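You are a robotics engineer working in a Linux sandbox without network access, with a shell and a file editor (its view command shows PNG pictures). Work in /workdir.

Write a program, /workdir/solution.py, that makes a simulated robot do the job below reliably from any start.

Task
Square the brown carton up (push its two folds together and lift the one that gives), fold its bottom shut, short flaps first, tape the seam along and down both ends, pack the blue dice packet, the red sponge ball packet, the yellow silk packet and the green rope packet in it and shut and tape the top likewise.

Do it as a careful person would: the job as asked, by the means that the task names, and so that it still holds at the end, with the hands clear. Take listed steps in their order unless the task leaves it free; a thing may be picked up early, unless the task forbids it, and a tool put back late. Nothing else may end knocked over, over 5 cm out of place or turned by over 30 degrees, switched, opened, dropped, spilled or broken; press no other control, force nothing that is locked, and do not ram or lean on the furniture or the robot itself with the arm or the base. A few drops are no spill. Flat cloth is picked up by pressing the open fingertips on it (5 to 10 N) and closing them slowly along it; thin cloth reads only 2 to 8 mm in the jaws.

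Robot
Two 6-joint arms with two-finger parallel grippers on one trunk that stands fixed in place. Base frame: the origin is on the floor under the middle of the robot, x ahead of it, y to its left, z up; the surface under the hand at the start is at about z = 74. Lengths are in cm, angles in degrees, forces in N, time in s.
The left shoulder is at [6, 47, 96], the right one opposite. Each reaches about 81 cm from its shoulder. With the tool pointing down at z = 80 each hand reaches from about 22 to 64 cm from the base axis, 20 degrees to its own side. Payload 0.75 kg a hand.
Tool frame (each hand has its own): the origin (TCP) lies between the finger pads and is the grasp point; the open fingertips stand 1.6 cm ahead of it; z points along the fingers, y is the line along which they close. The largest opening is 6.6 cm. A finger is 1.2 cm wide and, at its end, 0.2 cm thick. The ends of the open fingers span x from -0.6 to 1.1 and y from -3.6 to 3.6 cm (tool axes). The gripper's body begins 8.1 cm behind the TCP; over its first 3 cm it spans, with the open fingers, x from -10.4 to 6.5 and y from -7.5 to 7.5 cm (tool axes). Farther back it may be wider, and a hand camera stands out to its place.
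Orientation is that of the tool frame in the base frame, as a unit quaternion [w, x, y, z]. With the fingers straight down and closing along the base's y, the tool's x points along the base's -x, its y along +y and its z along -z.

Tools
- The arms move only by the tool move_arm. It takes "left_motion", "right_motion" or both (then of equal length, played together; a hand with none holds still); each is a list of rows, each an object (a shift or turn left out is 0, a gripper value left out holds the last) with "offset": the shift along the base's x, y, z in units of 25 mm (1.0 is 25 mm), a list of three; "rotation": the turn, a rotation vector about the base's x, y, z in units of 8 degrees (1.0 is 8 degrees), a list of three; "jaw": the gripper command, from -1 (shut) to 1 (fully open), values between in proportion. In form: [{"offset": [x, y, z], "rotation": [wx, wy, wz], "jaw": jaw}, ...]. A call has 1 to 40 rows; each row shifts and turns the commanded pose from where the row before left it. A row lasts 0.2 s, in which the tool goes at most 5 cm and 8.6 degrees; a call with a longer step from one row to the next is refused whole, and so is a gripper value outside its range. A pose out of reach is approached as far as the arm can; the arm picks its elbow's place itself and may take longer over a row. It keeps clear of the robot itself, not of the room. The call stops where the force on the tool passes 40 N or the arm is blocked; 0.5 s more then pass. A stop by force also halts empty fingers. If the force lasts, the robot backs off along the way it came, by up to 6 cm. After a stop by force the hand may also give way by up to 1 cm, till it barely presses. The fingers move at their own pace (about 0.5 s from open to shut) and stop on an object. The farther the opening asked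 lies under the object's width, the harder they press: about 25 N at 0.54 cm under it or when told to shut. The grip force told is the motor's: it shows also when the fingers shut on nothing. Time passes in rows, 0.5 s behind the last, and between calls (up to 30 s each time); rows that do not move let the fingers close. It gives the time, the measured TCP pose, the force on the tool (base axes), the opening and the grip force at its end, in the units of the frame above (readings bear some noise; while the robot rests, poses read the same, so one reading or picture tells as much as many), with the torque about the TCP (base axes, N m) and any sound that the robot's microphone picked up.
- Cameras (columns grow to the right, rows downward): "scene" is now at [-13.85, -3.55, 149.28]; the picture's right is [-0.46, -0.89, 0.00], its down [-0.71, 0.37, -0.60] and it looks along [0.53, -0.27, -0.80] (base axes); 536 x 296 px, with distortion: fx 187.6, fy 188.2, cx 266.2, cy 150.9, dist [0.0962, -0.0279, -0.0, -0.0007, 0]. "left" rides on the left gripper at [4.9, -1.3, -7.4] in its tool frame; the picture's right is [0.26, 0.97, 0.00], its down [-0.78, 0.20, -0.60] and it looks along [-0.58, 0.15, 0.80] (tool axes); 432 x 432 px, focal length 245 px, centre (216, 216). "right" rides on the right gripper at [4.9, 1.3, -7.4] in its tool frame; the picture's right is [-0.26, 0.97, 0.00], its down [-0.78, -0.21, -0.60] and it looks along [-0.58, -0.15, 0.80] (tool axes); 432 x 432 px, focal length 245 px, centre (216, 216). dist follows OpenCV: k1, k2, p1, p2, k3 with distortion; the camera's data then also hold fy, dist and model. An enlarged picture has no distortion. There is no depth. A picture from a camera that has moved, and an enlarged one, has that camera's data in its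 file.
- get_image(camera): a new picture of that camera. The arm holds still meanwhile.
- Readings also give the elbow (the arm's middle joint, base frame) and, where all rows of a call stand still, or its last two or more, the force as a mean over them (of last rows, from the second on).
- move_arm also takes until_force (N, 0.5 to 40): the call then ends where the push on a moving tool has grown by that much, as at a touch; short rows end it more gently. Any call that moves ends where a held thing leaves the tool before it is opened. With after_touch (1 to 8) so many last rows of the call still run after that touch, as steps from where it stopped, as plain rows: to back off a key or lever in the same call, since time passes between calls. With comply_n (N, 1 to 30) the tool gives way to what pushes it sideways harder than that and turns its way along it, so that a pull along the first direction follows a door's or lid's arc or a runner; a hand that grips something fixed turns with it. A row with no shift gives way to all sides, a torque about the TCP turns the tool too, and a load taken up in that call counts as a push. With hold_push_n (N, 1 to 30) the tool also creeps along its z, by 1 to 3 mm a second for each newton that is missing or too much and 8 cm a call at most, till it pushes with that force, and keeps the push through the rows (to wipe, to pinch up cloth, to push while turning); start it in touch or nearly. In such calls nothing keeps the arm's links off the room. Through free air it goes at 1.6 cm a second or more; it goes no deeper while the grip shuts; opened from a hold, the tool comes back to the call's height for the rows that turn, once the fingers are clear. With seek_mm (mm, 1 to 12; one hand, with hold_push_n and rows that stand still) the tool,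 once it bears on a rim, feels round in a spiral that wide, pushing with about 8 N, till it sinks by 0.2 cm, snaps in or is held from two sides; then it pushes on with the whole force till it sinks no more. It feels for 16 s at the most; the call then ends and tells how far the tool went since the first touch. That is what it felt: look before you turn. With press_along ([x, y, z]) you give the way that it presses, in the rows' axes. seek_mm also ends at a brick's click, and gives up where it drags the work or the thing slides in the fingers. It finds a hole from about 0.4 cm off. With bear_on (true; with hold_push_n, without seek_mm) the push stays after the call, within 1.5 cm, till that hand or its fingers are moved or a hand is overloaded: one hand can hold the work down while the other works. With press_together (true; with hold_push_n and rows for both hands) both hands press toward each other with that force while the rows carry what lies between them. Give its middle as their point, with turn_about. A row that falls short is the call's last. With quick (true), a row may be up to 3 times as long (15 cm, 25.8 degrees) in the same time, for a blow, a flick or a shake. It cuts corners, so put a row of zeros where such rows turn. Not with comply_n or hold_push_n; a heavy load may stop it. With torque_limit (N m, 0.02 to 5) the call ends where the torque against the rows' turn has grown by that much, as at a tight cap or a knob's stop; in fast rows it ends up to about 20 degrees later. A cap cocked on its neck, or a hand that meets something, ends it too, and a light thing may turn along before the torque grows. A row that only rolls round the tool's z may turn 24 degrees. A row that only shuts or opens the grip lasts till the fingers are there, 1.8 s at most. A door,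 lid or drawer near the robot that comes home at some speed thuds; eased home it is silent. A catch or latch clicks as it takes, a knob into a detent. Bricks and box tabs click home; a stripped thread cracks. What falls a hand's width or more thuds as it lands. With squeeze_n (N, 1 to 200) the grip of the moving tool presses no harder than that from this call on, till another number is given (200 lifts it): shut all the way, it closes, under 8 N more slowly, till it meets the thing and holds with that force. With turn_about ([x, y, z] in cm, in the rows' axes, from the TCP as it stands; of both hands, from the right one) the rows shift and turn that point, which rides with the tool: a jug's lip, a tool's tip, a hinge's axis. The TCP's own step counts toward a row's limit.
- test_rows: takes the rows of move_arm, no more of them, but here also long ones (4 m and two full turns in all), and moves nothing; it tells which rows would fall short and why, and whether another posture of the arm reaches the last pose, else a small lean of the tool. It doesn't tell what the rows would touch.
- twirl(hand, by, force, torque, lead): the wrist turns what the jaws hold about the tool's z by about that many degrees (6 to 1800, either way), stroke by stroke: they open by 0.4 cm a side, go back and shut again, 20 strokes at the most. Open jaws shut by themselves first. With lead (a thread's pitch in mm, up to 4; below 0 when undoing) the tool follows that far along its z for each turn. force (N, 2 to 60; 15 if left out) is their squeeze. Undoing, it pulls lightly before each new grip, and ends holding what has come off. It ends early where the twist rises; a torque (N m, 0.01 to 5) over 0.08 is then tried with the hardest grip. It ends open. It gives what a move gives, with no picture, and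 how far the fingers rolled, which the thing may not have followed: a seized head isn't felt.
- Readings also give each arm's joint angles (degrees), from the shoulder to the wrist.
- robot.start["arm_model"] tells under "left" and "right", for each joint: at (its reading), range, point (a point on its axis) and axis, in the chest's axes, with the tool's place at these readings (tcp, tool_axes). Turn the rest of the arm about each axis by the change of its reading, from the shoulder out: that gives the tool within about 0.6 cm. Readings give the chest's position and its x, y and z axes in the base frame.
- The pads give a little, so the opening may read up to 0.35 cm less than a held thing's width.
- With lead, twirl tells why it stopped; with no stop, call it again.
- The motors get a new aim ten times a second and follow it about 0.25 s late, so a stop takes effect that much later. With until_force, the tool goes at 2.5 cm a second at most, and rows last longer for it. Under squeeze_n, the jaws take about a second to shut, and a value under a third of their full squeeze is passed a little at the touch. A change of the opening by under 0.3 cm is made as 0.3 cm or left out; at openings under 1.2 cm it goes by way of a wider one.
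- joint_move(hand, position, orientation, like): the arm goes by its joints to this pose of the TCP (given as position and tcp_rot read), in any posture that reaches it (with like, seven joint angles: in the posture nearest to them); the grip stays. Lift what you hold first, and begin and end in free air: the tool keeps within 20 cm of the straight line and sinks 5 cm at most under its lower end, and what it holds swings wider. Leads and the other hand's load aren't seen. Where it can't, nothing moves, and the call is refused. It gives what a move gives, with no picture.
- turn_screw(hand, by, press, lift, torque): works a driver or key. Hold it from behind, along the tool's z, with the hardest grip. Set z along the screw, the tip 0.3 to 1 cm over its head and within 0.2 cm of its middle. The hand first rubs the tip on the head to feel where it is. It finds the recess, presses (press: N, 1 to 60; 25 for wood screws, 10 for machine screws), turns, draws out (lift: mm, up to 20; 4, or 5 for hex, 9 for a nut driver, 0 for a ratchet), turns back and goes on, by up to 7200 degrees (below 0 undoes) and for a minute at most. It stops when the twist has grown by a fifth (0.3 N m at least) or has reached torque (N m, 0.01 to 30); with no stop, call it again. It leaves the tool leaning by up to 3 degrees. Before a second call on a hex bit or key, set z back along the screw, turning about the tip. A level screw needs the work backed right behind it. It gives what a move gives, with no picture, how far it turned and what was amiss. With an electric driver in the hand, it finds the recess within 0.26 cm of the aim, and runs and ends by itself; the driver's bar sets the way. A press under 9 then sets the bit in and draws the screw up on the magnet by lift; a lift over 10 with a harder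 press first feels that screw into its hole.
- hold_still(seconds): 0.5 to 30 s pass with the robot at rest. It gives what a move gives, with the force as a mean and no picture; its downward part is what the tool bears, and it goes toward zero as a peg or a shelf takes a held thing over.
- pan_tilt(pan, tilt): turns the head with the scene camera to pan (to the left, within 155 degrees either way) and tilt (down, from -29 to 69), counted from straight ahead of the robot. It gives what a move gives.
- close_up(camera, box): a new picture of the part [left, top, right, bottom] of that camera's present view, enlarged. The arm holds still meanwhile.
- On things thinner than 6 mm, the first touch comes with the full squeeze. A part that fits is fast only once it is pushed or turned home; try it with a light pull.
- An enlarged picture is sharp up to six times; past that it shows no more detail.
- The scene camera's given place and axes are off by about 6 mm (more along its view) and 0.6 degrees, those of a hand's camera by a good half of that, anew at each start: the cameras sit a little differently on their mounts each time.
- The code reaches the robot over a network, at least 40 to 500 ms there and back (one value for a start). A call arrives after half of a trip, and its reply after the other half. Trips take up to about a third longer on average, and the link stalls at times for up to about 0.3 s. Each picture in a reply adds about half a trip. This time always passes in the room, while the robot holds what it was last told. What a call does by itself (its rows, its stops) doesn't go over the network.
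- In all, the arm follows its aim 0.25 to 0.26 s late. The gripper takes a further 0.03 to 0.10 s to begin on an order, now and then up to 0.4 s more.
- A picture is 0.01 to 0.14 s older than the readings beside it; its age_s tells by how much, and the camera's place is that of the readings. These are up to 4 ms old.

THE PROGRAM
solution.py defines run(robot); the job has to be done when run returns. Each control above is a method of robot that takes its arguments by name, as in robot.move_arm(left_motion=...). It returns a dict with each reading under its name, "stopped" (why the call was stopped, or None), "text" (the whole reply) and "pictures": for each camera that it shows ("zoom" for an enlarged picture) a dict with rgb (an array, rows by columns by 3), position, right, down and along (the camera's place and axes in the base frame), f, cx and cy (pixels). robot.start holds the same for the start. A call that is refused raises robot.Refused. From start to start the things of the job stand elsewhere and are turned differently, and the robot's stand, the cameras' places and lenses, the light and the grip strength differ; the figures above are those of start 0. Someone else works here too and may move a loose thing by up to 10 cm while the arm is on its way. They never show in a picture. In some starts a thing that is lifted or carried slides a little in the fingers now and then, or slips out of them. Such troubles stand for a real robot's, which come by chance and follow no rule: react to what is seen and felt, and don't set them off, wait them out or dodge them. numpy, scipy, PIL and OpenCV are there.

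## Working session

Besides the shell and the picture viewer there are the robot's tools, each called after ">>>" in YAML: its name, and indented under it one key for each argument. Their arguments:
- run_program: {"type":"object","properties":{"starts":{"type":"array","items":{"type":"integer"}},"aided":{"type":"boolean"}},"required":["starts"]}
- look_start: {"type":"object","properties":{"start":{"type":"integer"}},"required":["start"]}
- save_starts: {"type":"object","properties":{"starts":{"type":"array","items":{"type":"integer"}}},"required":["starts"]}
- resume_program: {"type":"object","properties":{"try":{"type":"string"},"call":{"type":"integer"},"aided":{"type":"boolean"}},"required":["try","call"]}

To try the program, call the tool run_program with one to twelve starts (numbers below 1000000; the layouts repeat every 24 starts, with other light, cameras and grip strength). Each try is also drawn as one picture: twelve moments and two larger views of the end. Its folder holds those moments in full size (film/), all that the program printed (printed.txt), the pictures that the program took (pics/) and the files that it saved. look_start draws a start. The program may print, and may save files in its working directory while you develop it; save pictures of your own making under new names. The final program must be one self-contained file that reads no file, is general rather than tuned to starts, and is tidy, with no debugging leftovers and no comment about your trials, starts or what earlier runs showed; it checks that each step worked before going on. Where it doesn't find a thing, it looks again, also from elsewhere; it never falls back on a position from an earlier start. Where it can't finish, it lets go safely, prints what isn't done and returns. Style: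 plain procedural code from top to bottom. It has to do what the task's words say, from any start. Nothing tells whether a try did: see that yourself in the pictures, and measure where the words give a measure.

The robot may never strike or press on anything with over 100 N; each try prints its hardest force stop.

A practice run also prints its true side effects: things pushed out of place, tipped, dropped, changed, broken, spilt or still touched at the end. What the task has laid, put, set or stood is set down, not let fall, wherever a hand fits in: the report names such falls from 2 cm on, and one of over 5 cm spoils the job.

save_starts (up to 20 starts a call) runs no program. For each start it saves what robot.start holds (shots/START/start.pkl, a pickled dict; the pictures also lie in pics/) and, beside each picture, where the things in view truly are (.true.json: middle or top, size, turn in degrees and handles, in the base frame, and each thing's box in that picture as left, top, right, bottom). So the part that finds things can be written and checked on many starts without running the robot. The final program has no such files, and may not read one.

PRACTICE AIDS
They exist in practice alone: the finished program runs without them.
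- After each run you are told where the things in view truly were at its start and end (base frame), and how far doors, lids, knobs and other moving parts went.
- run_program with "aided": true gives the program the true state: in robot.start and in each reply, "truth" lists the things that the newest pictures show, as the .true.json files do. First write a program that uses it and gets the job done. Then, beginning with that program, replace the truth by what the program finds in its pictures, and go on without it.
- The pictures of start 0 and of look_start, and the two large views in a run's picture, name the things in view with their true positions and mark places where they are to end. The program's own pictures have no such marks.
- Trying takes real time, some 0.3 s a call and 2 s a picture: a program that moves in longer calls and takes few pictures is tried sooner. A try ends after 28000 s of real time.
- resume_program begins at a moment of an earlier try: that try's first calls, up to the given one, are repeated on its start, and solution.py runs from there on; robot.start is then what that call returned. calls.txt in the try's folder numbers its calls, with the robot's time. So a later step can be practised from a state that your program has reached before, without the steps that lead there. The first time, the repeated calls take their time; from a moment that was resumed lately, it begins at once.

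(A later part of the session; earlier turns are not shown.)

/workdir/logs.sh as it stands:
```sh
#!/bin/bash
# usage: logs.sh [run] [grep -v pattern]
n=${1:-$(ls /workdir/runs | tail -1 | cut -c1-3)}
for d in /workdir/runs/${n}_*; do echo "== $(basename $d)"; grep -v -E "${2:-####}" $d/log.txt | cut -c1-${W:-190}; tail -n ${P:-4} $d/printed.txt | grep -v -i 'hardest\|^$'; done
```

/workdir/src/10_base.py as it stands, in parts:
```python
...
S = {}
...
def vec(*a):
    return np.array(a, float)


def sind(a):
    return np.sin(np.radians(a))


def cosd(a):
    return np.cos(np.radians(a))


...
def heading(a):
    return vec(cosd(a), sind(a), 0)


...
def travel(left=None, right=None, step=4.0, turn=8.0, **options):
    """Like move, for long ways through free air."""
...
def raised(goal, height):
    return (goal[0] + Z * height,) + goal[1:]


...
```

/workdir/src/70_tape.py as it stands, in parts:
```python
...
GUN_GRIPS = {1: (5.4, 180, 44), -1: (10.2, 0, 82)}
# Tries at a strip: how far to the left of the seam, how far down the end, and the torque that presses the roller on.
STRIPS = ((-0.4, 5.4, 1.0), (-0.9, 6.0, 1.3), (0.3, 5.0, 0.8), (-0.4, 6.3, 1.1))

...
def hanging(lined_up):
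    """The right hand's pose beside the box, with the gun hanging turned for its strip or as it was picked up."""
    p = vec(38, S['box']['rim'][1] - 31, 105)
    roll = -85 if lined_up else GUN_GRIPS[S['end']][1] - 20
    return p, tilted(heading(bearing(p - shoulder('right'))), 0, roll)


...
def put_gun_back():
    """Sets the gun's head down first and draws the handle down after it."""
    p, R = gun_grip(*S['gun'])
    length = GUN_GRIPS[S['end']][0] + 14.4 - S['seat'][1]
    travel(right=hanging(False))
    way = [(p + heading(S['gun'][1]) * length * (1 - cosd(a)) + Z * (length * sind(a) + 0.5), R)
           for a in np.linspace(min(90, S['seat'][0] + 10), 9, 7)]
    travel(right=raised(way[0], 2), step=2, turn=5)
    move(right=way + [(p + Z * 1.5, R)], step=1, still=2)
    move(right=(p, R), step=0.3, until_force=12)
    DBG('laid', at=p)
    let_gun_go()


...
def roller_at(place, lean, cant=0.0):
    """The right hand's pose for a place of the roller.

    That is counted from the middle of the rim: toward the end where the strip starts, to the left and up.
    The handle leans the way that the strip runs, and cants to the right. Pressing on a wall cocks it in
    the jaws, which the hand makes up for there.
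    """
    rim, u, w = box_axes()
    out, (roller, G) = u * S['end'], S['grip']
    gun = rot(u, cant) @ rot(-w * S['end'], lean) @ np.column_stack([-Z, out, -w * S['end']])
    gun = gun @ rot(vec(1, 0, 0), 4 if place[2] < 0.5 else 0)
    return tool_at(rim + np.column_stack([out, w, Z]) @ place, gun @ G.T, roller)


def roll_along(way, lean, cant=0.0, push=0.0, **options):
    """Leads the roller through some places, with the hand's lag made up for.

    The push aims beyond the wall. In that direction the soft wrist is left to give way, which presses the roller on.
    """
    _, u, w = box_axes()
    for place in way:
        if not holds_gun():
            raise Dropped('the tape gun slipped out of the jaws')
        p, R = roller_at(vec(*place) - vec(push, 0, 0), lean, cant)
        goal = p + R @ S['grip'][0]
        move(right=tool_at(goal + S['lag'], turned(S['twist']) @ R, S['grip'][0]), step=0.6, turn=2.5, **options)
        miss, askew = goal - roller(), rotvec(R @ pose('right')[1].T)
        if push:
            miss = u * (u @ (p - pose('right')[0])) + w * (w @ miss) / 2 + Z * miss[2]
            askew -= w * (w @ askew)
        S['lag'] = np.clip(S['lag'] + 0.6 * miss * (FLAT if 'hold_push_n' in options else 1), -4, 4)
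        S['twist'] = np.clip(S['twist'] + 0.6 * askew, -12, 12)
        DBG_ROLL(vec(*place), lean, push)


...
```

```bash
cd /workdir && cat go.sh mk.sh lg.sh dev/f4.py dev/drv.py dev/hooks.py dev/x1.py
```

```text
#!/bin/bash
# usage: go.sh STOP "dict(stage=level)"
cd /workdir; (cat dev/f4.py; echo "STOP='$1'; DBGS=${2:-{\}}; RENAME={'end':'${3:-end}'}"; cat dev/drv.py) > dev/_cur.py; ./mk.sh dev/_cur.py
#!/bin/bash
cd /workdir; cat src/*.py dev/hooks.py "$@" > solution.py; (cd /tmp && python3 -c "exec(open('/workdir/solution.py').read())") && echo built
#!/bin/bash
/workdir/logs.sh "$1" "${2:-NONE}" | sed 's/  */ /g; s/\[ /[/g; s/\. / /g; s/\.\]/]/g; s/-0 /0 /g'

def s_cal(): calibrate()
def s_survey(): survey()
def s_room(): make_room()
def s_square(): square_up()
def s_stand(): D['at']=level(work_place(ACROSS),86); stand_up()
def s_short(): D['at']=S['box']['rim']; fold_short_flaps()
def s_tuck(): D['at']=S['box']['rim']; tuck_short_flaps()
def s_long(): D['at']=S['box']['rim']; fold_long_flaps()
def s_tape(): D['at']=S['box']['rim']; tape_seam()
def s_flip(): D['at']=level(S['box']['rim'],87); turn_over()
def s_flare(): spread_long_flaps()
def s_pack(): pack(); tr('packet')
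s_short2,s_tuck2,s_long2,s_tape2=s_short,s_tuck,s_long,s_tape
def s_home(): slide_gun(*S['gun home'])
STEPS=['cal','survey','room','square','stand','short','tuck','long','tape','flip','flare','pack','short2','tuck2','long2','tape2','home']
def run(robot):
    if robot.start['time_s']>0: name=autoresume(robot); name=RENAME.get(name,name)
    else: begin(robot); name=STEPS[0]
    try:
        for k in range(STEPS.index(name),len(STEPS)):
            n=STEPS[k]
            if n!=name: stage(n)
            if n==STOP: return
            D['stage']=n; D['dbg']=DBGS.get(n,0); globals()['s_'+n]()
        stage('end')
    except Trouble as e: log('TROUBLE',e)


# ================================================================ DEV
import re, pickle, builtins, time, sys, glob, traceback
np.set_printoptions(precision=1, suppress=True, linewidth=200)
_log = open('log.txt', 'w')
D = {'n': 0, 'T': {}, 'pics': []}
def log(*a):
    builtins.print(f"[{D['n']}]", *a, file=_log, flush=True)
def _truth(r):
    for t in r.get('truth') or []: D['T'][t['name']] = t
def call(name, **args):
    r = getattr(S['robot'], name)(**args)
    D['n'] += 1
    if 'left_position' in r: S['reply'] = r
    _truth(r)
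    if name in ('close_up', 'get_image'):
        f = sys._getframe(1); st = []
        while f and len(st) < 5: st.append(f.f_code.co_name); f = f.f_back
        pic = list(r['pictures'].values())[0]
        rec = dict(n=D['n'], by=st, tag=D.get('tag'), stage=D.get('stage'), cam=args['camera'], pic={k: v for k, v in pic.items()}, T={k: dict(v) for k, v in D['T'].items()},
                   seen=[t['name'] for t in r.get('truth') or []], reply={k: v for k, v in S['reply'].items() if k not in ('pictures', 'truth', 'arm_model')},
                   S={k: v for k, v in S.items() if k not in ('robot', 'reply', 'scene', 'back', 'sights', 'heard')})
        pickle.dump(rec, open(f"p{D['n']:04d}.pkl", 'wb'))
    elif 'text' in r:
        extra = [l for l in r['text'].split('\n') if l and not l.startswith(('time_s', 'left_', 'right_', 'chest', 'head', 'left joints', 'right joints', 'stops so far', 'stopped in'))]
        ex = ' / '.join(extra)
        if r.get('stopped') and 'until_force' not in args: log('  STOP', re.sub(r'the force on the tool passed its limit|\(the readings.*', '', str(r['stopped']))[11:90], sys._getframe(2).f_code.co_name, sys._getframe(3).f_code.co_name)
        ex = re.sub(r'hand out of reach, approached as far as the arm can: |\(1 is at the shoulder\)', '', ex)
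        if ex and ('short by' in ex or ('heard' in ex and 'heard: rip' not in ex) or D.get('verbose')): log('  >>', ex[:160])
    return r
def show(tag='', hands=HANDS):
    r = S['reply']; s = f"{tag} t={r['time_s']}"
    for h in hands:
        p, R = pose(h); cp, cR = aim(h)
        s += f" | {h[0]} p{p} e{p-cp} a{norm(rotvec(R@cR.T)):.1f} F{vec(*r[h+'_wrist_force'])} g{gap(h)}"
    log(s)
def ck(name):
    pickle.dump(({k: v for k, v in S.items() if k not in ('robot', 'reply')}, dict({k: D[k] for k in ('n', 'T')}, where=[S['reply'][h + '_position'] for h in HANDS], time=S['reply']['time_s'])), open(f'ck_{name}.pkl', 'wb'))
    log(f'#### ck {name} t={S["reply"]["time_s"]}')
def resume(robot, run, name):
    s, d = pickle.load(open(glob.glob(f'/workdir/runs/{run:03d}_*/ck_{name}.pkl')[0], 'rb'))
    S.update(dict(crept=set())); S.update(s); D.update(d); S['robot'] = robot; S['reply'] = robot.start; _truth(robot.start)
def ang():
    o = [''.join(w[0] for w in n.split()[2:]) + f"={t['now']:.0f}" for n, t in sorted(D['T'].items()) if 'now' in t]
    c = D['T'].get('brown carton')
    log('     A', ' '.join(o), *([c['centre'], c['yaw'], c['tilt']] if c else []))
def tr(*names):
    for n, t in D['T'].items():
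        if any(k in n for k in names): log('     T', n.replace('brown carton', 'bc'), t.get('centre', t.get('top')), *[f'{k}={t[k]}' for k in ('yaw', 'tilt', 'now') if k in t])
_call0 = call
def call(name, **args):
    old = {k: vec(*t['centre']) for k, t in D['T'].items() if 'centre' in t}
    r = _call0(name, **args)
    for t in r.get('truth') or []:
        n = t['name']
        if n in old and n in D.get('seen', ()) and ('packet' in n or n in ('brown carton', 'red tape gun', 'stock tray', 'carton leaflet')):
            d = norm(vec(*t['centre']) - old[n]); near = min(norm(pose(h)[0] - old[n]) for h in HANDS)
            held = n == 'brown carton' or gap('right') < 5 or gap('left') < 5
            if d > 1.0 and (not held or n in ('stock tray', 'carton leaflet')): log('  MOVED', n, old[n], t['centre'], f'hand {near:.0f}', [f.name for f in traceback.extract_stack()[-5:-1]])
    D['seen'] = [t['name'] for t in r.get('truth') or []]
    return r
def traced(name, after=None):
    f = globals()[name]
    def g(*a, **k):
        r = f(*a, **k)
        if after: after(r, *a, **k)
        else: log(name, r if r is not None else '')
        return r
    globals()[name] = g
def _cmp(name, r, t, period, fix=None):
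    if r is None: log(name, 'NOT FOUND'); return
    if t is None: log(name, r[0], f'{r[1]:.0f}'); return
    c = vec(*t['centre']) + (fix(t) if fix else 0)
    log(name, r[0], f'{r[1]:.0f}', 'err', (r[0] - c)[:2], f"{wrap(r[1] - t['yaw'], period):.0f}")
traced('find_flat', lambda r: _cmp('flat', r, D['T'].get('brown carton'), 360, lambda t: heading(t['yaw']) * 7.5))
traced('find_gun', lambda r: _cmp('gun', r, D['T'].get('red tape gun'), 360))
traced('find_packet', lambda r, n, *a: _cmp(n, r, ([t for k, t in D['T'].items() if k.startswith(n) and 'packet' in k] or [None])[0], 180))
traced('fit_errors', lambda r, v: log('cal', r[0], f'{r[1]:.2f}'))
traced('touch_down', lambda r, h, *a: log('touch', h, r, f'tip z {min((pose(h)[0] + FINGERS[[0,1,2,3,8,9,10,11]] * vec(1, gap(h) / 6.6 + .03, 1) @ pose(h)[1].T)[:, 2]):.2f}'))
def stage(name):
    D['stage'] = name; ck(name)

def DBG(tag, *a, half=22, at=None):
    if not D.get('dbg'): return
    show(f'{tag} {[np.round(x,1).tolist() if not isinstance(x,dict) else x for x in a] if a else ""}')
    if D['dbg'] > 1:
        c = D['T'].get('brown carton'); P = at if at is not None else D.get('at', vec(40, -18, 82))
        look_at(P, half)
    ang()

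def autoresume(robot):
    best = None
    for f in glob.glob('/workdir/runs/*/ck_*.pkl'):
        d, name = f.rsplit('/', 1); name = name[3:-4]
        if int(d.split('/')[-1][:3]) < 55: continue
        l = [l for l in open(d + '/log.txt') if f'#### ck {name} t=' in l]
        if not l: continue
        dt = abs(float(l[-1].split(' t=')[1]) - robot.start['time_s'])
        if dt > 8: continue
        s, dd = pickle.load(open(f, 'rb'))
        e = sum(norm(vec(*w) - robot.start[h + '_position']) for h, w in zip(HANDS, dd.get('where', [s['aim'][h][0] for h in HANDS]))) + 0.1 * dt
        if best is None or e < best[0]: best = (e, s, dd, d, name)
    e, s, dd, d, name = best
    S.update(crept=set()); S.update(s); D.update(dd); S['robot'] = robot; S['reply'] = robot.start; _truth(robot.start); log(d[14:], name, f'{e:.2f}')
    return name

def true_box():
    T = D['T']; a = vec(*T['brown carton']['centre']); c = T['brown carton']; b = S['box']
    P = {n[13:]: t for n, t in T.items() if n.startswith('brown carton ') and n in D['seen']}
    yaw = wrap(c['yaw'], 180, b['yaw']); u = heading(yaw); w = np.cross(Z, u)
    bw = [t['now'] for n, t in P.items() if n == 'back wall'] + [180 - t['now'] for n, t in P.items() if n in ('left wall', 'right wall')]
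    back = [vec(*P['back wall']['centre'])] if 'back wall' in P else [vec(*t['pivot']) for n, t in P.items() if n.startswith('back') and 'flap' in n and not b.get('lying')]
    skew = b.get('skew', 0)
    if back:
        m = (a + back[0]) / 2; d = back[0] - a
        skew = -wrap(bearing(d) - yaw - 90, 180) if not b.get('lying') else np.degrees(np.arctan2(d @ u, d[2]))
    else: m = a + w * 7.65 * np.sign((b['rim'] - a) @ w)
    flaps = b['flaps'].copy()
    if not b.get('lying'):
        for n, t in P.items():
            d = vec(*t.get('centre', m)) - m
            if 'flap' in n and ('bottom' in n) == (b['rim'][2] > 88):
                k = (0 if d @ u > 0 else 1) if n.split()[0] in ('left', 'right') else (2 if d @ w > 0 else 3)
                flaps[k] = t['now']
    return dict(rim=level(m, b['rim'][2]), yaw=yaw, skew=skew, flaps=flaps, wall=180 - bw[0] if bw else 90, tilt=c['tilt'], z=m[2])
def _see_truth():
    b = S['box']; look_at(level(b['rim'], b['rim'][2] - 3), 22); t = true_box()
    log('box', t['rim'], f"{t['yaw']:.0f}", t['flaps'], f"skew {t['skew']:.0f} tilt {t['tilt']} z {t['z']:.1f}")
    b.update(rim=t['rim'], yaw=t['yaw'], flaps=t['flaps'], skew=t['skew'])
if 'see_box' not in globals(): see_box = _see_truth
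_call1 = call
def call(name, **args):
    r = _call1(name, **args)
    if name == 'move_arm' and D.get('dbg') == 3 and not D['stage'].startswith('tape') and min(pose(h)[0][2] for h in HANDS) < D.get('zmax', 97) and not any(f.name in ('come_down','travel','touch_down') for f in traceback.extract_stack()[-6:]):
        look_at(D.get('at', vec(40, -18, 82)), D.get('half', 22))
        s = ''
        for h in HANDS:
            if h + '_motion' in args:
                p, R = pose(h); s += f" {h[0]}{p + R @ TIPS} F{np.round(vec(*S['reply'][h + '_wrist_force'])).astype(int)}"
        T = D['T']; o = [''.join(w[0] for w in n.split()[2:]) + f"={t['now']:.0f}" for n, t in sorted(T.items()) if 'now' in t and n in D['seen'] and abs(t['now']) > 3 and n.split()[2:] not in (['back', 'wall'],)]
        c = T.get('brown carton'); log(s, *o, c['centre'], c['yaw'], c['tilt'])
    return r

def true_gun():
    g = D['T']['red tape gun']; G = vec(*g['centre']); d = G - vec(*g['handles'][0]); y = -pose('right')[1][:, 1]
    n = unit(np.cross(d, y)); gx = rot(n, -np.degrees(np.arctan2(1.8, 9.3))) @ unit(d); gy = np.cross(n, gx)
    return G + 14.1 * gx - 5 * gy, np.column_stack([gx, gy, n])
def _gun_truth():
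    p, R = pose('right'); look_at(p + R @ S['grip'][0] * 0.5, 19); c, G = true_gun()
    S['grip'] = R.T @ (c - p), R.T @ G; log('gun in hand', S['grip'][0], 'gx', S['grip'][1][:, 0].round(2).tolist(), 'model', gun_in_hand(45)[0], gun_in_hand(45)[1][:, 0].round(2).tolist())
if 'measure_gun' not in globals(): measure_gun = _gun_truth
def DBG_ROLL(place, lean, lag):
    if not D.get('dbg'): return
    rim, u, w = box_axes(); B = np.column_stack([u, w, Z]); p, R = pose('right')
    s = 'RIP' if heard('rip') else ''
    if D['dbg'] > 2:
        look_at(level(rim, rim[2] + 2), 20); c = D['T']['brown carton']; g = D['T']['red tape gun']; s += f" gun {g['tilt']} {g['yaw']:.0f}"
    log(f" {(place - rim) @ B} {lean} est {(roller() - rim) @ B} lag {lag @ B} skew {rotvec(R @ roller_at(place, lean)[1].T) @ B} tw {S['twist'] @ B} F{np.round(force('right') @ B).astype(int)}", s)
traced('measure_gun', lambda r: log('seat', S['seat'], f'{r:.0f}', 'true tilt', D['T']['red tape gun']['tilt'], 'est %.1f' % (90 - abs(np.degrees(np.arcsin((pose('right')[1] @ S['grip'][1])[2, 2]))))))

traced('packet_near', lambda r, h, n, *a: _cmp(h + ' sees ' + n, r, ([t for k, t in D['T'].items() if k.startswith(n) and 'packet' in k] or [None])[0], 180))

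def DBG_FLIP(point, goals):
    if not D.get('dbg'): return
    rim, u, w = box_axes(); B = np.column_stack([u, w, Z])
    log('  flip', point, *[f"{h[0]} {(pose(h)[0] - g[0]) @ B} {rotvec(pose(h)[1] @ g[1].T) @ B} F{force(h) @ w:.0f}" for h, g in goals.items()])

def from_picture(robot, run, n):
    r = pickle.load(open(glob.glob(f'/workdir/runs/{run:03d}_*/p{n:04d}.pkl')[0], 'rb'))
    st = glob.glob(f'/workdir/runs/{run:03d}_*')[0].split('_')[-1]
    s, d = pickle.load(open([f for f in sorted(glob.glob(f'/workdir/runs/*_{st}/ck_*.pkl')) if int(f.split('/')[-2][:3]) <= run][-1], 'rb'))
    S.update(s); S.update(r['S']); D.update(n=n, T=r['T'], stage='tape', seen=r['seen']); S['robot'] = robot; S['reply'] = robot.start

def _box_after(r, cam, expected, *a):
    f, fit = r; keep = S.get('box'); S['box'] = f
    try:
        t = true_box(); e = '' if f['lying'] else f"err {(f['rim'] - t['rim'])[:2]}"
        log('box', f['rim'], f"{f['yaw']:.0f} fit {fit:.2f}", e, f"{f['yaw'] - t['yaw']:.0f} skew {f['skew']:.0f}/{t['skew']:.0f}", f['flaps'].round().astype(int), t['flaps'].round().astype(int), *([f"wall {t['wall']:.0f}"] if f['lying'] else [f"TILT {t['tilt']}"] if abs(t['tilt'] - 90) > 1 else []))
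    except Exception as e: log('box', f, fit)
    S['box'] = keep
traced('fit_box', _box_after)
_tg1 = true_gun
def true_gun():
    g = D['T']['red tape gun']; G = vec(*g['centre']); d = unit(G - vec(*g['handles'][0])); n0 = _tg1()[1][:, 2]
    if abs(d[2]) > 0.85: return _tg1()
    n = min((rot(d, a) @ n0 for a in np.arange(-25, 25, 0.25)), key=lambda n: abs(n[2] - cosd(g['tilt'])))
    gx = rot(n, -np.degrees(np.arctan2(1.8, 9.3))) @ d; A = np.column_stack([gx, np.cross(n, gx), n])
    return G + A @ GUN_ROLLER, A

traced('gun_lies_at', lambda r, *a: r or log('gun moved')); traced('is_taped', lambda r, *a: log('is_taped', a, r)); traced('gun_near', lambda r, *a: _cmp('gun near', r, D['T'].get('red tape gun'), 360)); traced('push_folds', lambda r, *a: log('push_folds', a[2], r))

def troller():
    look_at(level(S['box']['rim'], S['box']['rim'][2] + 4), 24); t = true_box(); c, G = true_gun()
    u = heading(t['yaw']); B = np.column_stack([u, np.cross(Z, u), Z]); p, R = pose('right'); g = R.T @ G
    rim0 = D.setdefault('rim0', t['rim'])
    return dict(r=(c - t['rim']) @ B, lean=np.degrees(np.arctan2(G[:, 0] @ u, -G[2, 0])), side=np.degrees(np.arcsin(G[:, 0] @ B[:, 1])),
                sw=np.degrees(np.arctan2(g[2, 0], g[0, 0])), pry=np.degrees(np.arcsin(g[1, 0])), box=((t['rim'] - rim0) @ B)[:2], yaw=t['yaw'], tilt=t['tilt'], B=B)
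def gun_yaw(u):
    g = D['T']['red tape gun']; G = pose('right')[1] @ S['grip'][1]; dd = vec(*g['centre']) - vec(*g['handles'][0])
    def res(x):
        A = turned(x) @ G
        return np.r_[(A @ vec(9.3, 1.8, 0) - dd) / 0.05, (np.degrees(np.arccos(abs(A[2, 2]))) - min(g['tilt'], 180 - g['tilt'])) / 0.4, wrap(bearing(A[:, 0]) - g['yaw']) * norm(A[:2, 0]) / 0.1]
    return turned(least_squares(res, np.zeros(3)).x) @ G, vec(*g['centre'])
def DBG_ROLL(place, lean, push):
    rim, u, w = box_axes(); e = S['end']
    s = ''.join(k[0].upper() for k in ('rip', 'snap') if heard(k)); T = -e * w @ S['reply']['right_torque']
    if not D.get('dbg'):
        if push and place[2] < 0: D.setdefault('roll', []).append(f"{place[2]:.0f}:{T:.1f}{s}")
        elif D.get('roll'): log('wall', *D.pop('roll'))
        if -1 < place[2] < -0.5 and push: log('wall', e, *D.pop('roll'), f'push {push:.1f}')
        return
    if place[0] > 13 and place[2] > -5: return
    look_at(level(rim, rim[2] + 4), 24); t = true_box(); ut = heading(t['yaw']); A, c = gun_yaw(ut); B = np.column_stack([ut * e, np.cross(Z, ut), Z]); g = pose('right')[1].T @ A
    log(f"{place[[0, 2]]} p{push:.1f} e{(roller() - rim) @ np.column_stack([u * e, w, Z])} T{(c + A @ GUN_ROLLER - t['rim']) @ B} l{np.degrees(np.arcsin(A[:, 0] @ B[:, 0])):.0f} c{np.degrees(np.arcsin(A[:, 0] @ B[:, 1])):.0f} y{np.degrees(np.arcsin(A[:, 2] @ B[:, 0])):.0f} q{S['reply']['right_joint angles'][5]:.0f} g{gap('right'):.2f} M{T:.2f}", *([f"b{(t['rim'] - rim)[:2]}"] if norm(t['rim'] - rim) > 1.2 else []), s)
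def run(robot):
    from_picture(robot,117,454); D['dbg']=1; S['box']['strip']=True
    lay_strip(-1,False,*STRIPS[0]); is_taped(-1,False); find_gun(); stage('flip')
```

```bash
cd /workdir && python3 - <<'E'
import re
p='src/70_tape.py'; s=open(p).read()
old=s[s.index("    length = GUN_GRIPS[S['end']][0] + 14.4"):s.index("    travel(right=raised(way[0], 2), step=2, turn=5)")]
new='''    length = GUN_GRIPS[S['end']][0] + 15.35 - S['seat'][1]
    travel(right=hanging(False))
    way = [(p + heading(S['gun'][1]) * length * max(0, 1 - 1.25 * cosd(a)) + Z * (length * sind(a) + 2.2 * cosd(a) - 1.7), R)
           for a in np.linspace(min(90, S['seat'][0] + 10), 9, 8)]
'''
s=s.replace(old,new)
s=s.replace("4 if place[2] < 0.5 else 0)","6 if place[2] < 0.5 else 0)")
open(p,'w').write(s)
E
./go.sh flip "dict(tape=1)"; ls runs | tail -8
```

```text
built
114_start0
115_start4
115_start7
116_start4
117_start4
118_start4
119_start4
120_start4
```

>>> resume_program:
  try: "115_start7"
  call: 327
  aided: true

```text
start 7: the program ran to its end; ended at 1046 s after 327 calls; force stops 0; side effects: none; picture: runs/121_start7/film.png
truly, at the start (base frame, cm): brown carton middle [43.0, -17.0, 74.2], turned -90.0 degrees; blue dice packet middle [58.5, 12.1, 76.0], turned 92.0 degrees; brown carton inside top [38.5, -17.0, 81.8], turned -90.0 degrees; red sponge ball packet middle [51.8, 6.7, 76.5], turned 87.0 degrees; yellow silk packet middle [45.3, 11.9, 75.8], turned 91.0 degrees; green rope packet middle [39.0, 8.1, 76.3], turned 86.0 degrees; stock tray middle [48.9, 9.8, 74.6], turned 89.0 degrees; brown carton front bottom flap middle [34.1, -17.0, 74.2], turned to 0.0 degrees (shut 90.0, open 0.0); brown carton left bottom flap middle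 [34.5, -13.5, 74.8], turned to 0.0 degrees (shut 90.0, open 0.0); brown carton back bottom flap middle [34.1, -32.0, 75.1], turned to 0.0 degrees (shut 90.0, open 0.0); brown carton left wall middle [43.0, -13.5, 74.8], turned to 2.0 degrees (shut 90.0, open 0.0); brown carton back wall middle [43.0, -32.0, 75.1], turned to 178.0 degrees (shut 90.0, open 0.0); brown carton left top flap middle [51.5, -13.5, 74.8], turned to 0.0 degrees (shut 90.0, open 0.0); brown carton front top flap middle [51.9, -17.0, 74.2], turned to 0.0 degrees (shut 90.0, open 0.0); brown carton back top flap middle [51.9, -32.0, 75.1], turned to 0.0 degrees (shut 90.0, open 0.0)
truly, at the end (base frame, cm): brown carton middle [38.8, -24.3, 86.6], turned -9.0 degrees; blue dice packet middle [58.5, 12.1, 76.0], turned 92.0 degrees; brown carton inside top [40.0, -16.7, 91.1], turned -9.0 degrees; red sponge ball packet middle [51.8, 6.7, 76.5], turned 87.0 degrees; yellow silk packet middle [45.3, 11.9, 75.8], turned 91.0 degrees; green rope packet middle [39.0, 8.1, 76.3], turned 86.0 degrees; brown carton front bottom flap middle [39.4, -20.5, 91.7], turned to 89.5 degrees (shut 90.0, open 0.0); brown carton left bottom flap middle [32.5, -15.4, 90.9], turned to 95.7 degrees (shut 90.0, open 0.0); red tape gun middle [51.7, -52.1, 76.9], turned 8.0 degrees; brown carton front top flap middle [38.8, -24.2, 77.8], turned to 1.0 degrees (shut 90.0, open 0.0); brown carton left wall middle [28.7, -14.9, 86.6], turned to 91.3 degrees (shut 90.0, open 0.0); brown carton right bottom flap middle [47.0, -17.9, 91.1], turned to 92.9 degrees (shut 90.0, open 0.0); brown carton back bottom flap middle [40.2, -12.8, 91.7], turned to 90.6 degrees (shut 90.0, open 0.0); brown carton right wall middle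 [50.8, -18.4, 86.6], turned to 91.3 degrees (shut 90.0, open 0.0); brown carton left top flap middle [28.7, -14.9, 78.2], turned to 0.0 degrees (shut 90.0, open 0.0)
truly, parts that move: brown carton front bottom flap turns from 90 (shut) to 0 (open) degrees: 0 at the start, -2.1 to 90.5 on the way, 89.5 at the end; brown carton left bottom flap turns from 90 (shut) to 0 (open) degrees: 0 at the start, 0 to 166.9 on the way, 95.7 at the end; brown carton back bottom flap turns from 90 (shut) to 0 (open) degrees: 0 at the start, -2.3 to 90.6 on the way, 90.6 at the end; brown carton left wall turns from 90 (shut) to 0 (open) degrees: 2 at the start, 2 to 135 on the way, 91.3 at the end; brown carton back wall turns from 90 (shut) to 0 (open) degrees: 178 at the start, 45 to 178 on the way, 88.7 at the end; brown carton left top flap turns from 90 (shut) to 0 (open) degrees: 0 at the start, 0 to 0 on the way, 0 at the end; brown carton front top flap turns from 90 (shut) to 0 (open) degrees: 0 at the start, -6 to 3.6 on the way, 1 at the end; brown carton back top flap turns from 90 (shut) to 0 (open) degrees: 0 at the start, -0.3 to 12.8 on the way, 2.1 at the end
```

```bash
cd /workdir && ./lg.sh "" "^\[[0-9]*\] *A " | cut -c1-170
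```

```text
== 121_start7
[327] 115_start7 tape 0.07
[328] box [39.6 -15.8 91.6] -8 fit 0.37 err [-0.2 0.1] 1 skew -4/-2 [90 90 93 90] [90 92 89 90]
[330] gun [50.7 -52 76.9] 10 err [-0.3 1 ] 0
[334] score 0.63
[334] gun near [51.7 -52.5 76.9] 10 err [0.7 0.5] 0
[339] gripped t=595.1 | l p[35 -16.5 92.8] e[0.6 -1.3 -0.4] a5.6 F[0.9 -3.7 20.4] g6.58 | r p[46.9 -55.3 76.3] e[-0.3 0.6 0 ] a2.0 F[1.7 0.6 4.4] g2.18
[346] seat [49.5 -0.3 -0.4 -1.3] 64 true tilt 104 est 76.7
[346] cant [1] t=615.0 | l p[35 -16.6 92.8] e[0.5 -1.3 -0.4] a5.6 F[-1.3 -1 20.1] g6.55 | r p[55.6 -37.9 111.8] e[0 0.4 -1.1] a2.1 F[-16.5 3 -9.4] g2.18
[350] seat [50.2 -0.6 -0.3 -2.6] 96 true tilt 93 est 86.9
[355] [14.8 -5.4] p0.0 e[14.8 -0.5 -5.7] T[13.4 0 -4 ] l-4 c1 y-6 q80 g2.18 M-0.25 
[357] [12.6 -5.4] p-1.0 e[14.1 -0.6 -5.4] T[12.8 0 -3.8] l-3 c1 y-7 q78 g2.18 M-0.06 
[359] [12.6 -5.4] p-0.4 e[14 -0.9 -5.3] T[12.7 -0.2 -3.7] l-2 c1 y-7 q76 g2.18 M0.27 
[361] [12.6 -5.4] p0.2 e[13.8 -1 -5.3] T[12.8 -0.9 -3.9] l0 c1 y-3 q74 g2.18 M0.39 
[363] [12.6 -5.4] p0.8 e[13.1 -1 -5.3] T[12.7 -0.9 -4 ] l2 c1 y-4 q72 g2.21 M0.52 R
[365] [12.6 -5.4] p1.4 e[12.5 -1 -5.2] T[12.8 -0.8 -4 ] l4 c1 y-4 q71 g2.26 M0.66 
[367] [12.6 -5.4] p2.0 e[12.2 -0.9 -5.2] T[12.5 -0.8 -4 ] l5 c1 y-3 q70 g2.29 M0.55 
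[369] [12.6 -5.4] p2.6 e[11.9 -0.9 -5.2] T[12.7 -1 -4 ] l8 c1 y-1 q68 g2.31 M0.85 
[371] [12.6 -5.4] p3.2 e[11.2 -0.7 -5.3] T[12.5 -1.2 -4.2] l9 c0 y1 q67 g2.42 M0.93 
[373] [12.6 -4.6] p3.2 e[11.1 -0.9 -5.1] T[12.4 -1.4 -3.9] l9 c-1 y1 q68 g2.42 M1.26 
[375] [12.6 -3.8] p2.9 e[11.1 -0.6 -4 ] T[12.6 -1 -2.8] l10 c0 y-1 q69 g2.42 M1.24 R
[377] [12.6 -3.1] p2.7 e[11.2 -0.1 -2 ] T[12.5 -0.7 -0.8] l10 c0 y0 q71 g2.42 M1.00 R
[379] [12.6 -2.3] p2.7 e[11.2 -0.1 -1.7] T[12.6 -0.7 -0.5] l9 c0 y-2 q72 g2.42 M0.81 
[381] [12.6 -1.5] p2.9 e[11.2 -0.2 -1.2] T[12.5 -0.7 -0.1] l9 c0 y-2 q73 g2.42 M0.77 
[383] [12.6 -0.7] p3.1 e[10.6 0.2 -0.2] T[11.9 -0.4 0.8] l8 c0 y-2 q75 g2.42 M0.53 R
[385] [12.6 0 ] p1.8 e[11.2 0.3 -0.3] T[11.9 -0.2 0.9] l8 c0 y-2 q74 g2.37 M-0.06 
[387] [12.4 1.5] p0.0 e[11.9 0.3 1.4] T[10.4 0.1 2.5] l5 c0 y0 q78 g2.16 M0.03 
[389] [11.6 3 ] p0.0 e[11.6 -0.1 2 ] T[10.1 -0.3 3 ] l8 c-1 y0 q76 g2.16 M-0.36 
[391] [10.8 4 ] p0.0 e[11 -0.3 3.6] T[9.5 -0.3 4.6] l13 c-1 y-1 q72 g2.16 M-0.42 
[392] seat [49.5 -0.7 -0.6 -2.1] 78 true tilt 89 est 88.9
[394] [10.6 3.3] p0.0 e[10.7 -0.6 3.2] T[9.4 -0.3 4.2] l13 c0 y1 q70 g2.16 M-0.24 
[396] [10.6 2.3] p0.0 e[10.6 -0.4 2.3] T[9.1 -0.1 3.3] l13 c0 y0 q67 g2.16 M-0.28 
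[398] [10.6 1.6] p0.0 e[10.7 -0.2 0.5] T[9.2 0 1.6] l14 c1 y1 q62 g2.16 M-0.23 R
[400] [10.6 5 ] p0.0 e[10.3 -0.4 3.7] T[8.7 -0.2 4.7] l13 c0 y0 q70 g2.16 M-0.04 
[402] [9 4.5] p0.0 e[9.1 -0.4 3.1] T[7.8 -0.2 4.2] l12 c-1 y1 q69 g2.16 M-0.32 
[404] [9 3.3] p0.0 e[8.9 -0.5 2.7] T[7.4 -0.5 3.8] l12 c-1 y2 q68 g2.16 M-0.35 
[406] [9 2.3] p0.0 e[9.1 -0.6 1.8] T[7.7 -0.5 2.8] l13 c-1 y1 q65 g2.16 M-0.27 
[408] [9 1.6] p0.0 e[9.2 0 0.6] T[7.6 -0.1 1.6] l14 c0 y2 q61 g2.16 M-0.23 
[410] [8 1.6] p0.0 e[8.6 -0.2 0.6] T[7.2 -0.1 1.6] l14 c0 y1 q60 g2.16 M0.20 R
[412] [6.8 1.6] p0.0 e[7 -0.3 0.5] T[5.6 -0.2 1.6] l14 c0 y0 q60 g2.16 M-0.10 R
[414] [5.2 1.6] p0.0 e[5.4 -0.3 0.6] T[3.8 -0.1 1.6] l13 c0 y-1 q59 g2.16 M-0.13 
[427] seat [49.1 -0.9 -0.6 -0.7] 71 true tilt 90 est 89.9
[429] [3.2 1.6] p0.0 e[3.3 -0.5 0.3] T[2.4 -0.2 1.5] l15 c1 y2 q56 g2.16 M-0.05 
[431] [1.3 1.6] p0.0 e[1.4 -0.4 0.3] T[0.4 -0.1 1.5] l14 c0 y0 q55 g2.16 M-0.04 R
[433] [-0.6 1.6] p0.0 e[-0.5 -0.4 0.3] T[-1.4 -0.1 1.5] l15 c1 y2 q54 g2.16 M-0.07 R
[435] [-2.5 1.6] p0.0 e[-2.6 -0.5 0.3] T[-3.7 -0.2 1.5] l14 c0 y2 q53 g2.16 M-0.03 R
[437] [-4.4 1.6] p0.0 e[-4.4 -0.4 0.3] T[-5.4 0 1.5] l14 c1 y0 q52 g2.16 M-0.04 
[439] [-6.3 1.6] p0.0 e[-6.2 -0.3 0.3] T[-7.3 -0.2 1.5] l14 c1 y2 q51 g2.16 M-0.05 R
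[441] [-8.2 1.6] p0.0 e[-8.2 -0.3 0.4] T[-9.2 0.1 1.5] l14 c1 y0 q50 g2.16 M-0.07 R
[443] [-9.4 1.6] p0.0 e[-9.5 -0.4 0.4] T[-10.5 -0.2 1.5] l14 c1 y2 q50 g2.16 M-0.04 
[445] [-10.3 1.6] p0.0 e[-11.2 -0.5 -0.2] T[-12.3 -0.2 1 ] l12 c0 y0 q50 g2.16 M-0.14 
[446] >> heard: snap
[453] laid t=735.7 | l p[40.5 -10 92.9] e[0.2 -0.2 -1.5] a1.7 F[-0.6 1.3 12.6] g0.0 | r p[46.6 -55.2 76.2] e[-0.1 0 0 ] a0.3 F[-0.6 -0.4 7.5] g2.18
[463] box [39.5 -16.7 91.6] -9 fit 0.72 err [-0.2 0 ] 0 skew -4/-2 [90 90 90 91] [90 91 90 90]
[464] taped [94 82 84 86 79 85 80 85 78 81 85 83 83 86 89 87]
[464] is_taped (1, True) True
[468] taped [31 24 23 21 22 20 19 24 20 22 23]
[468] is_taped (1, False) True
[469] taped [-1 -2 -3 0 0 -3 -4 0 1 -1 1]
[469] is_taped (-1, False) False
[480] box [39.5 -16.7 91.6] -8 fit 0.62 err [-0.2 0 ] 1 skew -4/-2 [90 90 90 91] [93 91 90 90]
[482] gun [51.1 -52 76.9] 9 err [-0.3 0.9] 0
[486] score 0.59
[486] gun near [51.3 -52 76.9] 10 err [-0.1 0.9] 1
[491] gripped t=808.4 | l p[42.2 -14.4 92.8] e[0.5 -0.6 -2.1] a3.7 F[1.9 -3.3 19.2] g6.58 | r p[41.5 -55.7 76.3] e[0 -0.1 -0.3] a0.4 F[2.1 -0.7 5.9] g2.16
[498] seat [80.8 -2 0.5 1 ] 88 true tilt 81 est 81.6
[498] cant [3] t=823.6 | l p[42.3 -14.4 92.8] e[0.5 -0.6 -2.1] a3.8 F[0.9 -0.8 19.1] g6.58 | r p[16.6 -35.3 114.5] e[0.1 0 -1 ] a1.5 F[1.1 0.4 -10.1] g2.16
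[502] seat [80.8 -1.9 0.2 0.8] 53 true tilt 85 est 85.3
[507] [14.8 -5.4] p0.0 e[14.7 -0.6 -5.6] T[15.1 -0.5 -4.5] l-3 c3 y-5 q108 g2.16 M0.07 
[509] [12.6 -5.4] p-1.0 e[13.7 -0.5 -5.6] T[14.1 -0.4 -4.5] l-3 c3 y-6 q108 g2.16 M0.11 
[511] [12.6 -5.4] p-0.4 e[13 -0.7 -5.6] T[13.4 -0.1 -4.4] l-3 c3 y-1 q108 g2.16 M-0.02 
[513] [12.6 -5.4] p0.2 e[12.4 -0.7 -5.3] T[12.8 -0.5 -4.1] l-3 c4 y-6 q108 g2.16 M-0.18 
[515] [12.6 -5.4] p0.8 e[12.2 -0.3 -5.1] T[12.6 0.1 -3.9] l-3 c5 y-2 q108 g2.16 M0.11 
[517] [12.6 -5.4] p1.4 e[11.8 -0.1 -5.2] T[12.7 -0.3 -4.2] l-1 c3 y-5 q108 g2.16 M0.17 
[519] [12.6 -5.4] p2.0 e[11.3 0 -5.4] T[12.7 -1.2 -4.4] l0 c1 y-9 q109 g2.18 M0.47 
[521] [12.6 -5.4] p2.6 e[10.8 -0.1 -5.4] T[12.7 -1.3 -4.5] l1 c1 y-9 q109 g2.21 M0.56 
[523] [12.6 -5.4] p3.2 e[10.1 -0.1 -5.4] T[12.6 -1.4 -4.6] l3 c0 y-6 q109 g2.24 M0.72 
[525] [12.6 -5.4] p3.8 e[9.4 -0.1 -5.4] T[12.7 -1.7 -4.8] l5 c0 y-9 q109 g2.26 M0.66 
[527] [12.6 -5.4] p4.4 e[9.2 -0.1 -5.5] T[12.5 -1.7 -4.8] l5 c-1 y-6 q110 g2.29 M0.74 
[529] [12.6 -5.4] p5.0 e[9 -0.1 -5.5] T[12.5 -1.6 -4.8] l6 c-1 y-5 q110 g2.29 M1.10 
[531] [12.6 -4.6] p5.0 e[9 0.1 -4.8] T[12.6 -1.5 -4.1] l7 c-1 y-5 q112 g2.29 M1.39 
[533] [12.6 -3.8] p4.6 e[9 -0.1 -3.9] T[12.6 -1.5 -3.2] l6 c-1 y-4 q113 g2.31 M1.26 
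[535] [12.6 -3.1] p4.3 e[9 -0.2 -2.9] T[12.7 -1.8 -2.3] l7 c0 y-7 q115 g2.31 M1.26 
[537] [12.6 -2.3] p4.1 e[8.9 -0.4 -2.3] T[12.6 -2.1 -1.6] l6 c-1 y-10 q117 g2.31 M1.18 
[539] [12.6 -1.5] p3.9 e[9 -0.7 -1.5] T[12.6 -2.2 -0.8] l6 c-1 y-7 q119 g2.29 M0.87 
[541] [12.6 -0.7] p4.0 e[8.9 -0.6 -0.5] T[12.4 -2 0.1] l5 c0 y-5 q121 g2.29 M0.99 
[549] laid t=889.9 | l p[42.3 -14.4 92.7] e[0.6 -0.6 -2.1] a4.0 F[1.8 -0.6 19.3] g6.58 | r p[41.4 -55.7 76.2] e[-0.1 -0.1 0 ] a0.6 F[-2.6 -0.2 10.6] g2.18
[559] box [39.5 -16.7 91.6] -8 fit 0.71 err [-0.2 0.1] 1 skew -4/-2 [90 90 90 91] [93 96 90 90]
[560] taped [0 0 0 -1 1 2 3 2 -1 1 0]
[560] is_taped (-1, False) False
[571] box [39.5 -16.7 91.6] -9 fit 0.63 err [-0.2 0.1] 0 skew -4/-2 [90 90 90 91] [90 96 91 90]
[573] gun [51.1 -51.5 76.9] 9 err [-0.3 1 ] -1
[577] score 0.6
[577] gun near [51.2 -51.7 76.9] 10 err [-0.2 0.8] 0
[582] gripped t=942.6 | l p[42.1 -14.4 92.7] e[0.5 -0.5 -1.8] a3.9 F[1 -2.2 18.8] g6.58 | r p[41.4 -55.3 76.2] e[-0.4 0.1 -0.5] a0.7 F[-2.6 -0.6 4.8] g2.16
[589] seat [83.9 -2.1 0.2 0.6] 96 true tilt 85 est 84.9
[589] cant [1] t=957.8 | l p[42.1 -14.4 92.7] e[0.5 -0.6 -1.8] a4.0 F[0 0.8 19.1] g6.58 | r p[16.6 -35.1 114.5] e[0.1 0.1 -0.9] a1.6 F[2.1 0.3 -9.4] g2.16
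[593] seat [84.3 -2.2 0 0.6] 52 true tilt 87 est 87.9
[597] [14.8 -5 ] p0.0 e[14.8 -1.1 -5.6] T[15.1 -0.8 -4.5] l-3 c0 y-5 q108 g2.16 M0.02 
[599] [14.8 -6 ] p0.0 e[14.8 -0.9 -6.2] T[15 -0.5 -5.1] l-3 c1 y-4 q106 g2.16 M-0.10 
[601] [12.6 -6 ] p-1.0 e[13.8 -1 -6.2] T[14.1 -0.8 -5 ] l-3 c2 y-5 q105 g2.16 M0.09 
[603] [12.6 -6 ] p-0.4 e[13.1 -1.1 -6 ] T[13.4 -0.8 -4.9] l-3 c2 y-4 q105 g2.16 M-0.05 
[605] [12.6 -6 ] p0.2 e[12.4 -1 -5.6] T[12.8 -0.8 -4.5] l-3 c2 y-5 q106 g2.16 M-0.05 
[607] [12.6 -6 ] p0.8 e[12.3 -0.8 -5.9] T[12.6 -0.7 -4.7] l-3 c2 y-5 q106 g2.16 M0.07 
[609] [12.6 -6 ] p1.4 e[11.9 -0.4 -5.9] T[12.7 -0.8 -4.9] l-1 c1 y-6 q106 g2.16 M0.15 
[611] [12.6 -6 ] p2.0 e[11.5 -0.4 -6 ] T[12.7 -1.1 -5 ] l0 c0 y-8 q106 g2.18 M0.46 
[613] [12.6 -6 ] p2.6 e[10.7 -0.8 -6.1] T[12.6 -1.3 -5.2] l2 c-1 y-6 q107 g2.21 M0.45 
[615] [12.6 -6 ] p3.2 e[10.1 -0.8 -6 ] T[12.6 -1.5 -5.2] l3 c-1 y-5 q107 g2.24 M0.70 
[617] [12.6 -6 ] p3.8 e[9.2 -0.7 -6 ] T[12.6 -1.9 -5.3] l5 c-1 y-7 q106 g2.29 M0.74 
[619] [12.6 -6 ] p4.4 e[9.1 -0.6 -6.2] T[12.4 -1.6 -5.5] l5 c-1 y-4 q107 g2.29 M0.74 
[621] [12.6 -6 ] p5.0 e[9 -0.5 -6.2] T[12.6 -1.6 -5.5] l6 c-2 y-4 q107 g2.31 M1.10 
[623] [12.6 -6 ] p5.6 e[8.6 -0.5 -6.2] T[12.6 -1.4 -5.4] l8 c-2 y-3 q108 g2.34 M1.27 
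[625] [12.6 -5.1] p5.6 e[8.3 -0.5 -5.1] T[12.6 -1.4 -4.3] l8 c-1 y-4 q110 g2.39 M1.28 R
[627] [12.6 -4.2] p5.6 e[8.3 -0.5 -4.2] T[12.5 -1.4 -3.4] l8 c-1 y-4 q112 g2.39 M1.38 R
[629] [12.6 -3.4] p5.5 e[8.2 -0.6 -3.2] T[12.6 -1.5 -2.5] l8 c-1 y-4 q114 g2.39 M1.40 
[631] [12.6 -2.5] p5.4 e[8.2 -0.7 -2.5] T[12.7 -1.4 -1.8] l8 c-1 y-3 q116 g2.39 M1.35 
[633] [12.6 -1.6] p5.4 e[8.1 -0.6 -1.5] T[12.7 -1.6 -0.9] l8 c-1 y-6 q118 g2.42 M1.53 R
[635] [12.6 -0.7] p5.2 e[8 -0.9 -0.5] T[12.5 -1.5 0.3] l8 c-1 y-4 q120 g2.42 M1.35 
[637] >> heard: snap
[643] laid t=1027.0 | l p[42.1 -14.5 92.7] e[0.5 -0.6 -1.8] a4.2 F[0.7 -0.8 19.5] g6.58 | r p[41.3 -55.1 76.1] e[-0.2 0.1 -0.1] a0.9 F[-3.5 1.1 6.4] g2.18
[653] box [39.3 -16.6 91.6] -9 fit 0.69 err [-0.5 0.1] 0 skew -3/-2 [90 90 90 90] [93 96 91 90]
[654] taped [84 81 83 82 82 78 84 82 84 76 79]
[654] is_taped (-1, False) True
[654] #### ck flip t=1043.5
```

```bash
cd /workdir && ./lg.sh 120 "^\[[0-9]*\] *A " | cut -c1-150 | grep -E "^\[[0-9]+\] \[" | awk 'NR%2==1'
```

```text
[492] [14.8 -5.4] p0.0 e[14.8 -0.5 -6 ] T[14.3 0.2 -6 ] l-3 c0 y4 q98 g2.04 M-0.02 
[496] [12.6 -5.4] p-0.4 e[13.2 -0.5 -5.4] T[12.8 0.2 -5.5] l-3 c1 y4 q98 g2.04 M-0.15 
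[500] [12.6 -5.4] p0.8 e[12.3 -0.3 -5.2] T[12.6 0.2 -5.4] l-1 c1 y6 q98 g2.03 M0.28 
[504] [12.6 -5.4] p2.0 e[11.3 -0.4 -5.4] T[12.6 -0.1 -5.8] l2 c0 y6 q99 g2.04 M0.44 
[508] [12.6 -5.4] p3.2 e[10.3 -0.1 -5.4] T[12.5 0 -6 ] l4 c-1 y7 q99 g2.03 M0.72 
[512] [12.6 -4.6] p3.8 e[9.9 -0.1 -4.8] T[12.7 -0.2 -5.4] l6 c-2 y7 q102 g2.06 M1.09 
[516] [12.6 -3.1] p3.8 e[9.7 -0.2 -3 ] T[12.6 -0.1 -3.7] l6 c-1 y7 q105 g2.08 M0.97 R
[520] [12.6 -1.5] p3.8 e[9.4 -0.2 -1.5] T[12.5 0.1 -2.1] l7 c-1 y8 q108 g2.10 M1.02 
```

```bash
cd /workdir && python3 - <<'E'
p='src/70_tape.py'; s=open(p).read()
s=s.replace("6 if place[2] < 0.5 else 0)","5 if place[2] < 0.5 else 0)")
s=s.replace("p, R = roller_at(vec(*place) - vec(push, 0, 0), lean, cant)","p, R = roller_at(vec(*place) + vec(-push, 0.2 * max(push, 0), 0), lean, cant)")
s=s.replace("""In that direction the soft wrist is left to give way, which presses the roller on.
""","""In that direction the soft wrist is left to give way, which presses the roller on
    and also swivels the gun a little to the right.
""")
s=s.replace("STRIPS = ((-0.4, 5.4, 1.0), (-0.9, 6.0, 1.3), (0.3, 5.0, 0.8), (-0.4, 6.3, 1.1))","STRIPS = ((-0.4, 5.6, 1.0), (0.3, 6.0, 1.25), (-1.1, 5.2, 1.0), (-0.4, 6.5, 1.25))")
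open(p,'w').write(s)
E
./go.sh end "{}"; grep "ck flip" runs/121_start7/log.txt
```

```text
built
[654] #### ck flip t=1043.5
```

>>> resume_program:
  try: "121_start7"
  call: 654
  aided: true

```text
start 7: the program ran to its end; ended at 1259 s after 121 calls; force stops 0; side effects: none; picture: runs/122_start7/film.png
truly, at the start (base frame, cm): brown carton middle [43.0, -17.0, 74.2], turned -90.0 degrees; blue dice packet middle [58.5, 12.1, 76.0], turned 92.0 degrees; brown carton inside top [38.5, -17.0, 81.8], turned -90.0 degrees; red sponge ball packet middle [51.8, 6.7, 76.5], turned 87.0 degrees; yellow silk packet middle [45.3, 11.9, 75.8], turned 91.0 degrees; green rope packet middle [39.0, 8.1, 76.3], turned 86.0 degrees; stock tray middle [48.9, 9.8, 74.6], turned 89.0 degrees; brown carton front bottom flap middle [34.1, -17.0, 74.2], turned to 0.0 degrees (shut 90.0, open 0.0); brown carton left bottom flap middle [34.5, -13.5, 74.8], turned to 0.0 degrees (shut 90.0, open 0.0); brown carton back bottom flap middle [34.1, -32.0, 75.1], turned to 0.0 degrees (shut 90.0, open 0.0); brown carton left wall middle [43.0, -13.5, 74.8], turned to 2.0 degrees (shut 90.0, open 0.0); brown carton back wall middle [43.0, -32.0, 75.1], turned to 178.0 degrees (shut 90.0, open 0.0); brown carton left top flap middle [51.5, -13.5, 74.8], turned to 0.0 degrees (shut 90.0, open 0.0); brown carton front top flap middle [51.9, -17.0, 74.2], turned to 0.0 degrees (shut 90.0, open 0.0); brown carton back top flap middle [51.9, -32.0, 75.1], turned to 0.0 degrees (shut 90.0, open 0.0)
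truly, at the end (base frame, cm): brown carton middle [34.6, -24.1, 79.4], turned 93.0 degrees; blue dice packet middle [58.5, 12.1, 76.0], turned 92.0 degrees; brown carton inside top [42.2, -23.6, 74.9], turned 93.0 degrees; red sponge ball packet middle [51.8, 6.7, 76.5], turned 87.0 degrees; yellow silk packet middle [45.3, 11.9, 75.8], turned 91.0 degrees; green rope packet middle [39.0, 8.1, 76.3], turned 86.0 degrees; brown carton left top flap middle [43.0, -35.0, 87.8], turned to -0.2 degrees (shut 90.0, open 0.0); brown carton front top flap middle [33.4, -24.2, 88.1], turned to -19.7 degrees (shut 90.0, open 0.0); brown carton left wall middle [42.9, -35.0, 79.3], turned to 91.5 degrees (shut 90.0, open 0.0); brown carton left bottom flap middle [42.7, -31.2, 74.6], turned to 89.8 degrees (shut 90.0, open 0.0); red tape gun middle [51.7, -52.1, 76.9], turned 8.0 degrees; brown carton back top flap middle [51.7, -23.5, 87.7], turned to -26.2 degrees (shut 90.0, open 0.0); brown carton front bottom flap middle [38.3, -23.9, 74.2], turned to 89.4 degrees (shut 90.0, open 0.0); brown carton back wall middle [49.9, -23.6, 79.2], turned to 88.5 degrees (shut 90.0, open 0.0); brown carton right top flap middle [41.7, -12.7, 87.8], turned to 0.2 degrees (shut 90.0, open 0.0); brown carton back bottom flap middle [46.1, -23.8, 74.2], turned to 90.1 degrees (shut 90.0, open 0.0)
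truly, parts that move: brown carton front bottom flap turns from 90 (shut) to 0 (open) degrees: 0 at the start, 0 to 90.5 on the way, 89.4 at the end; brown carton left bottom flap turns from 90 (shut) to 0 (open) degrees: 0 at the start, 0 to 95.7 on the way, 89.8 at the end; brown carton back bottom flap turns from 90 (shut) to 0 (open) degrees: 0 at the start, 0 to 90.6 on the way, 90.1 at the end; brown carton left wall turns from 90 (shut) to 0 (open) degrees: 2 at the start, 2 to 91.5 on the way, 91.5 at the end; brown carton back wall turns from 90 (shut) to 0 (open) degrees: 178 at the start, 88.5 to 178 on the way, 88.5 at the end; brown carton left top flap turns from 90 (shut) to 0 (open) degrees: 0 at the start, -0.2 to 0 on the way, -0.2 at the end; brown carton front top flap turns from 90 (shut) to 0 (open) degrees: 0 at the start, -54.6 to 2.5 on the way, -19.7 at the end; brown carton back top flap turns from 90 (shut) to 0 (open) degrees: 0 at the start, -53.6 to 2.1 on the way, -26.2 at the end
```

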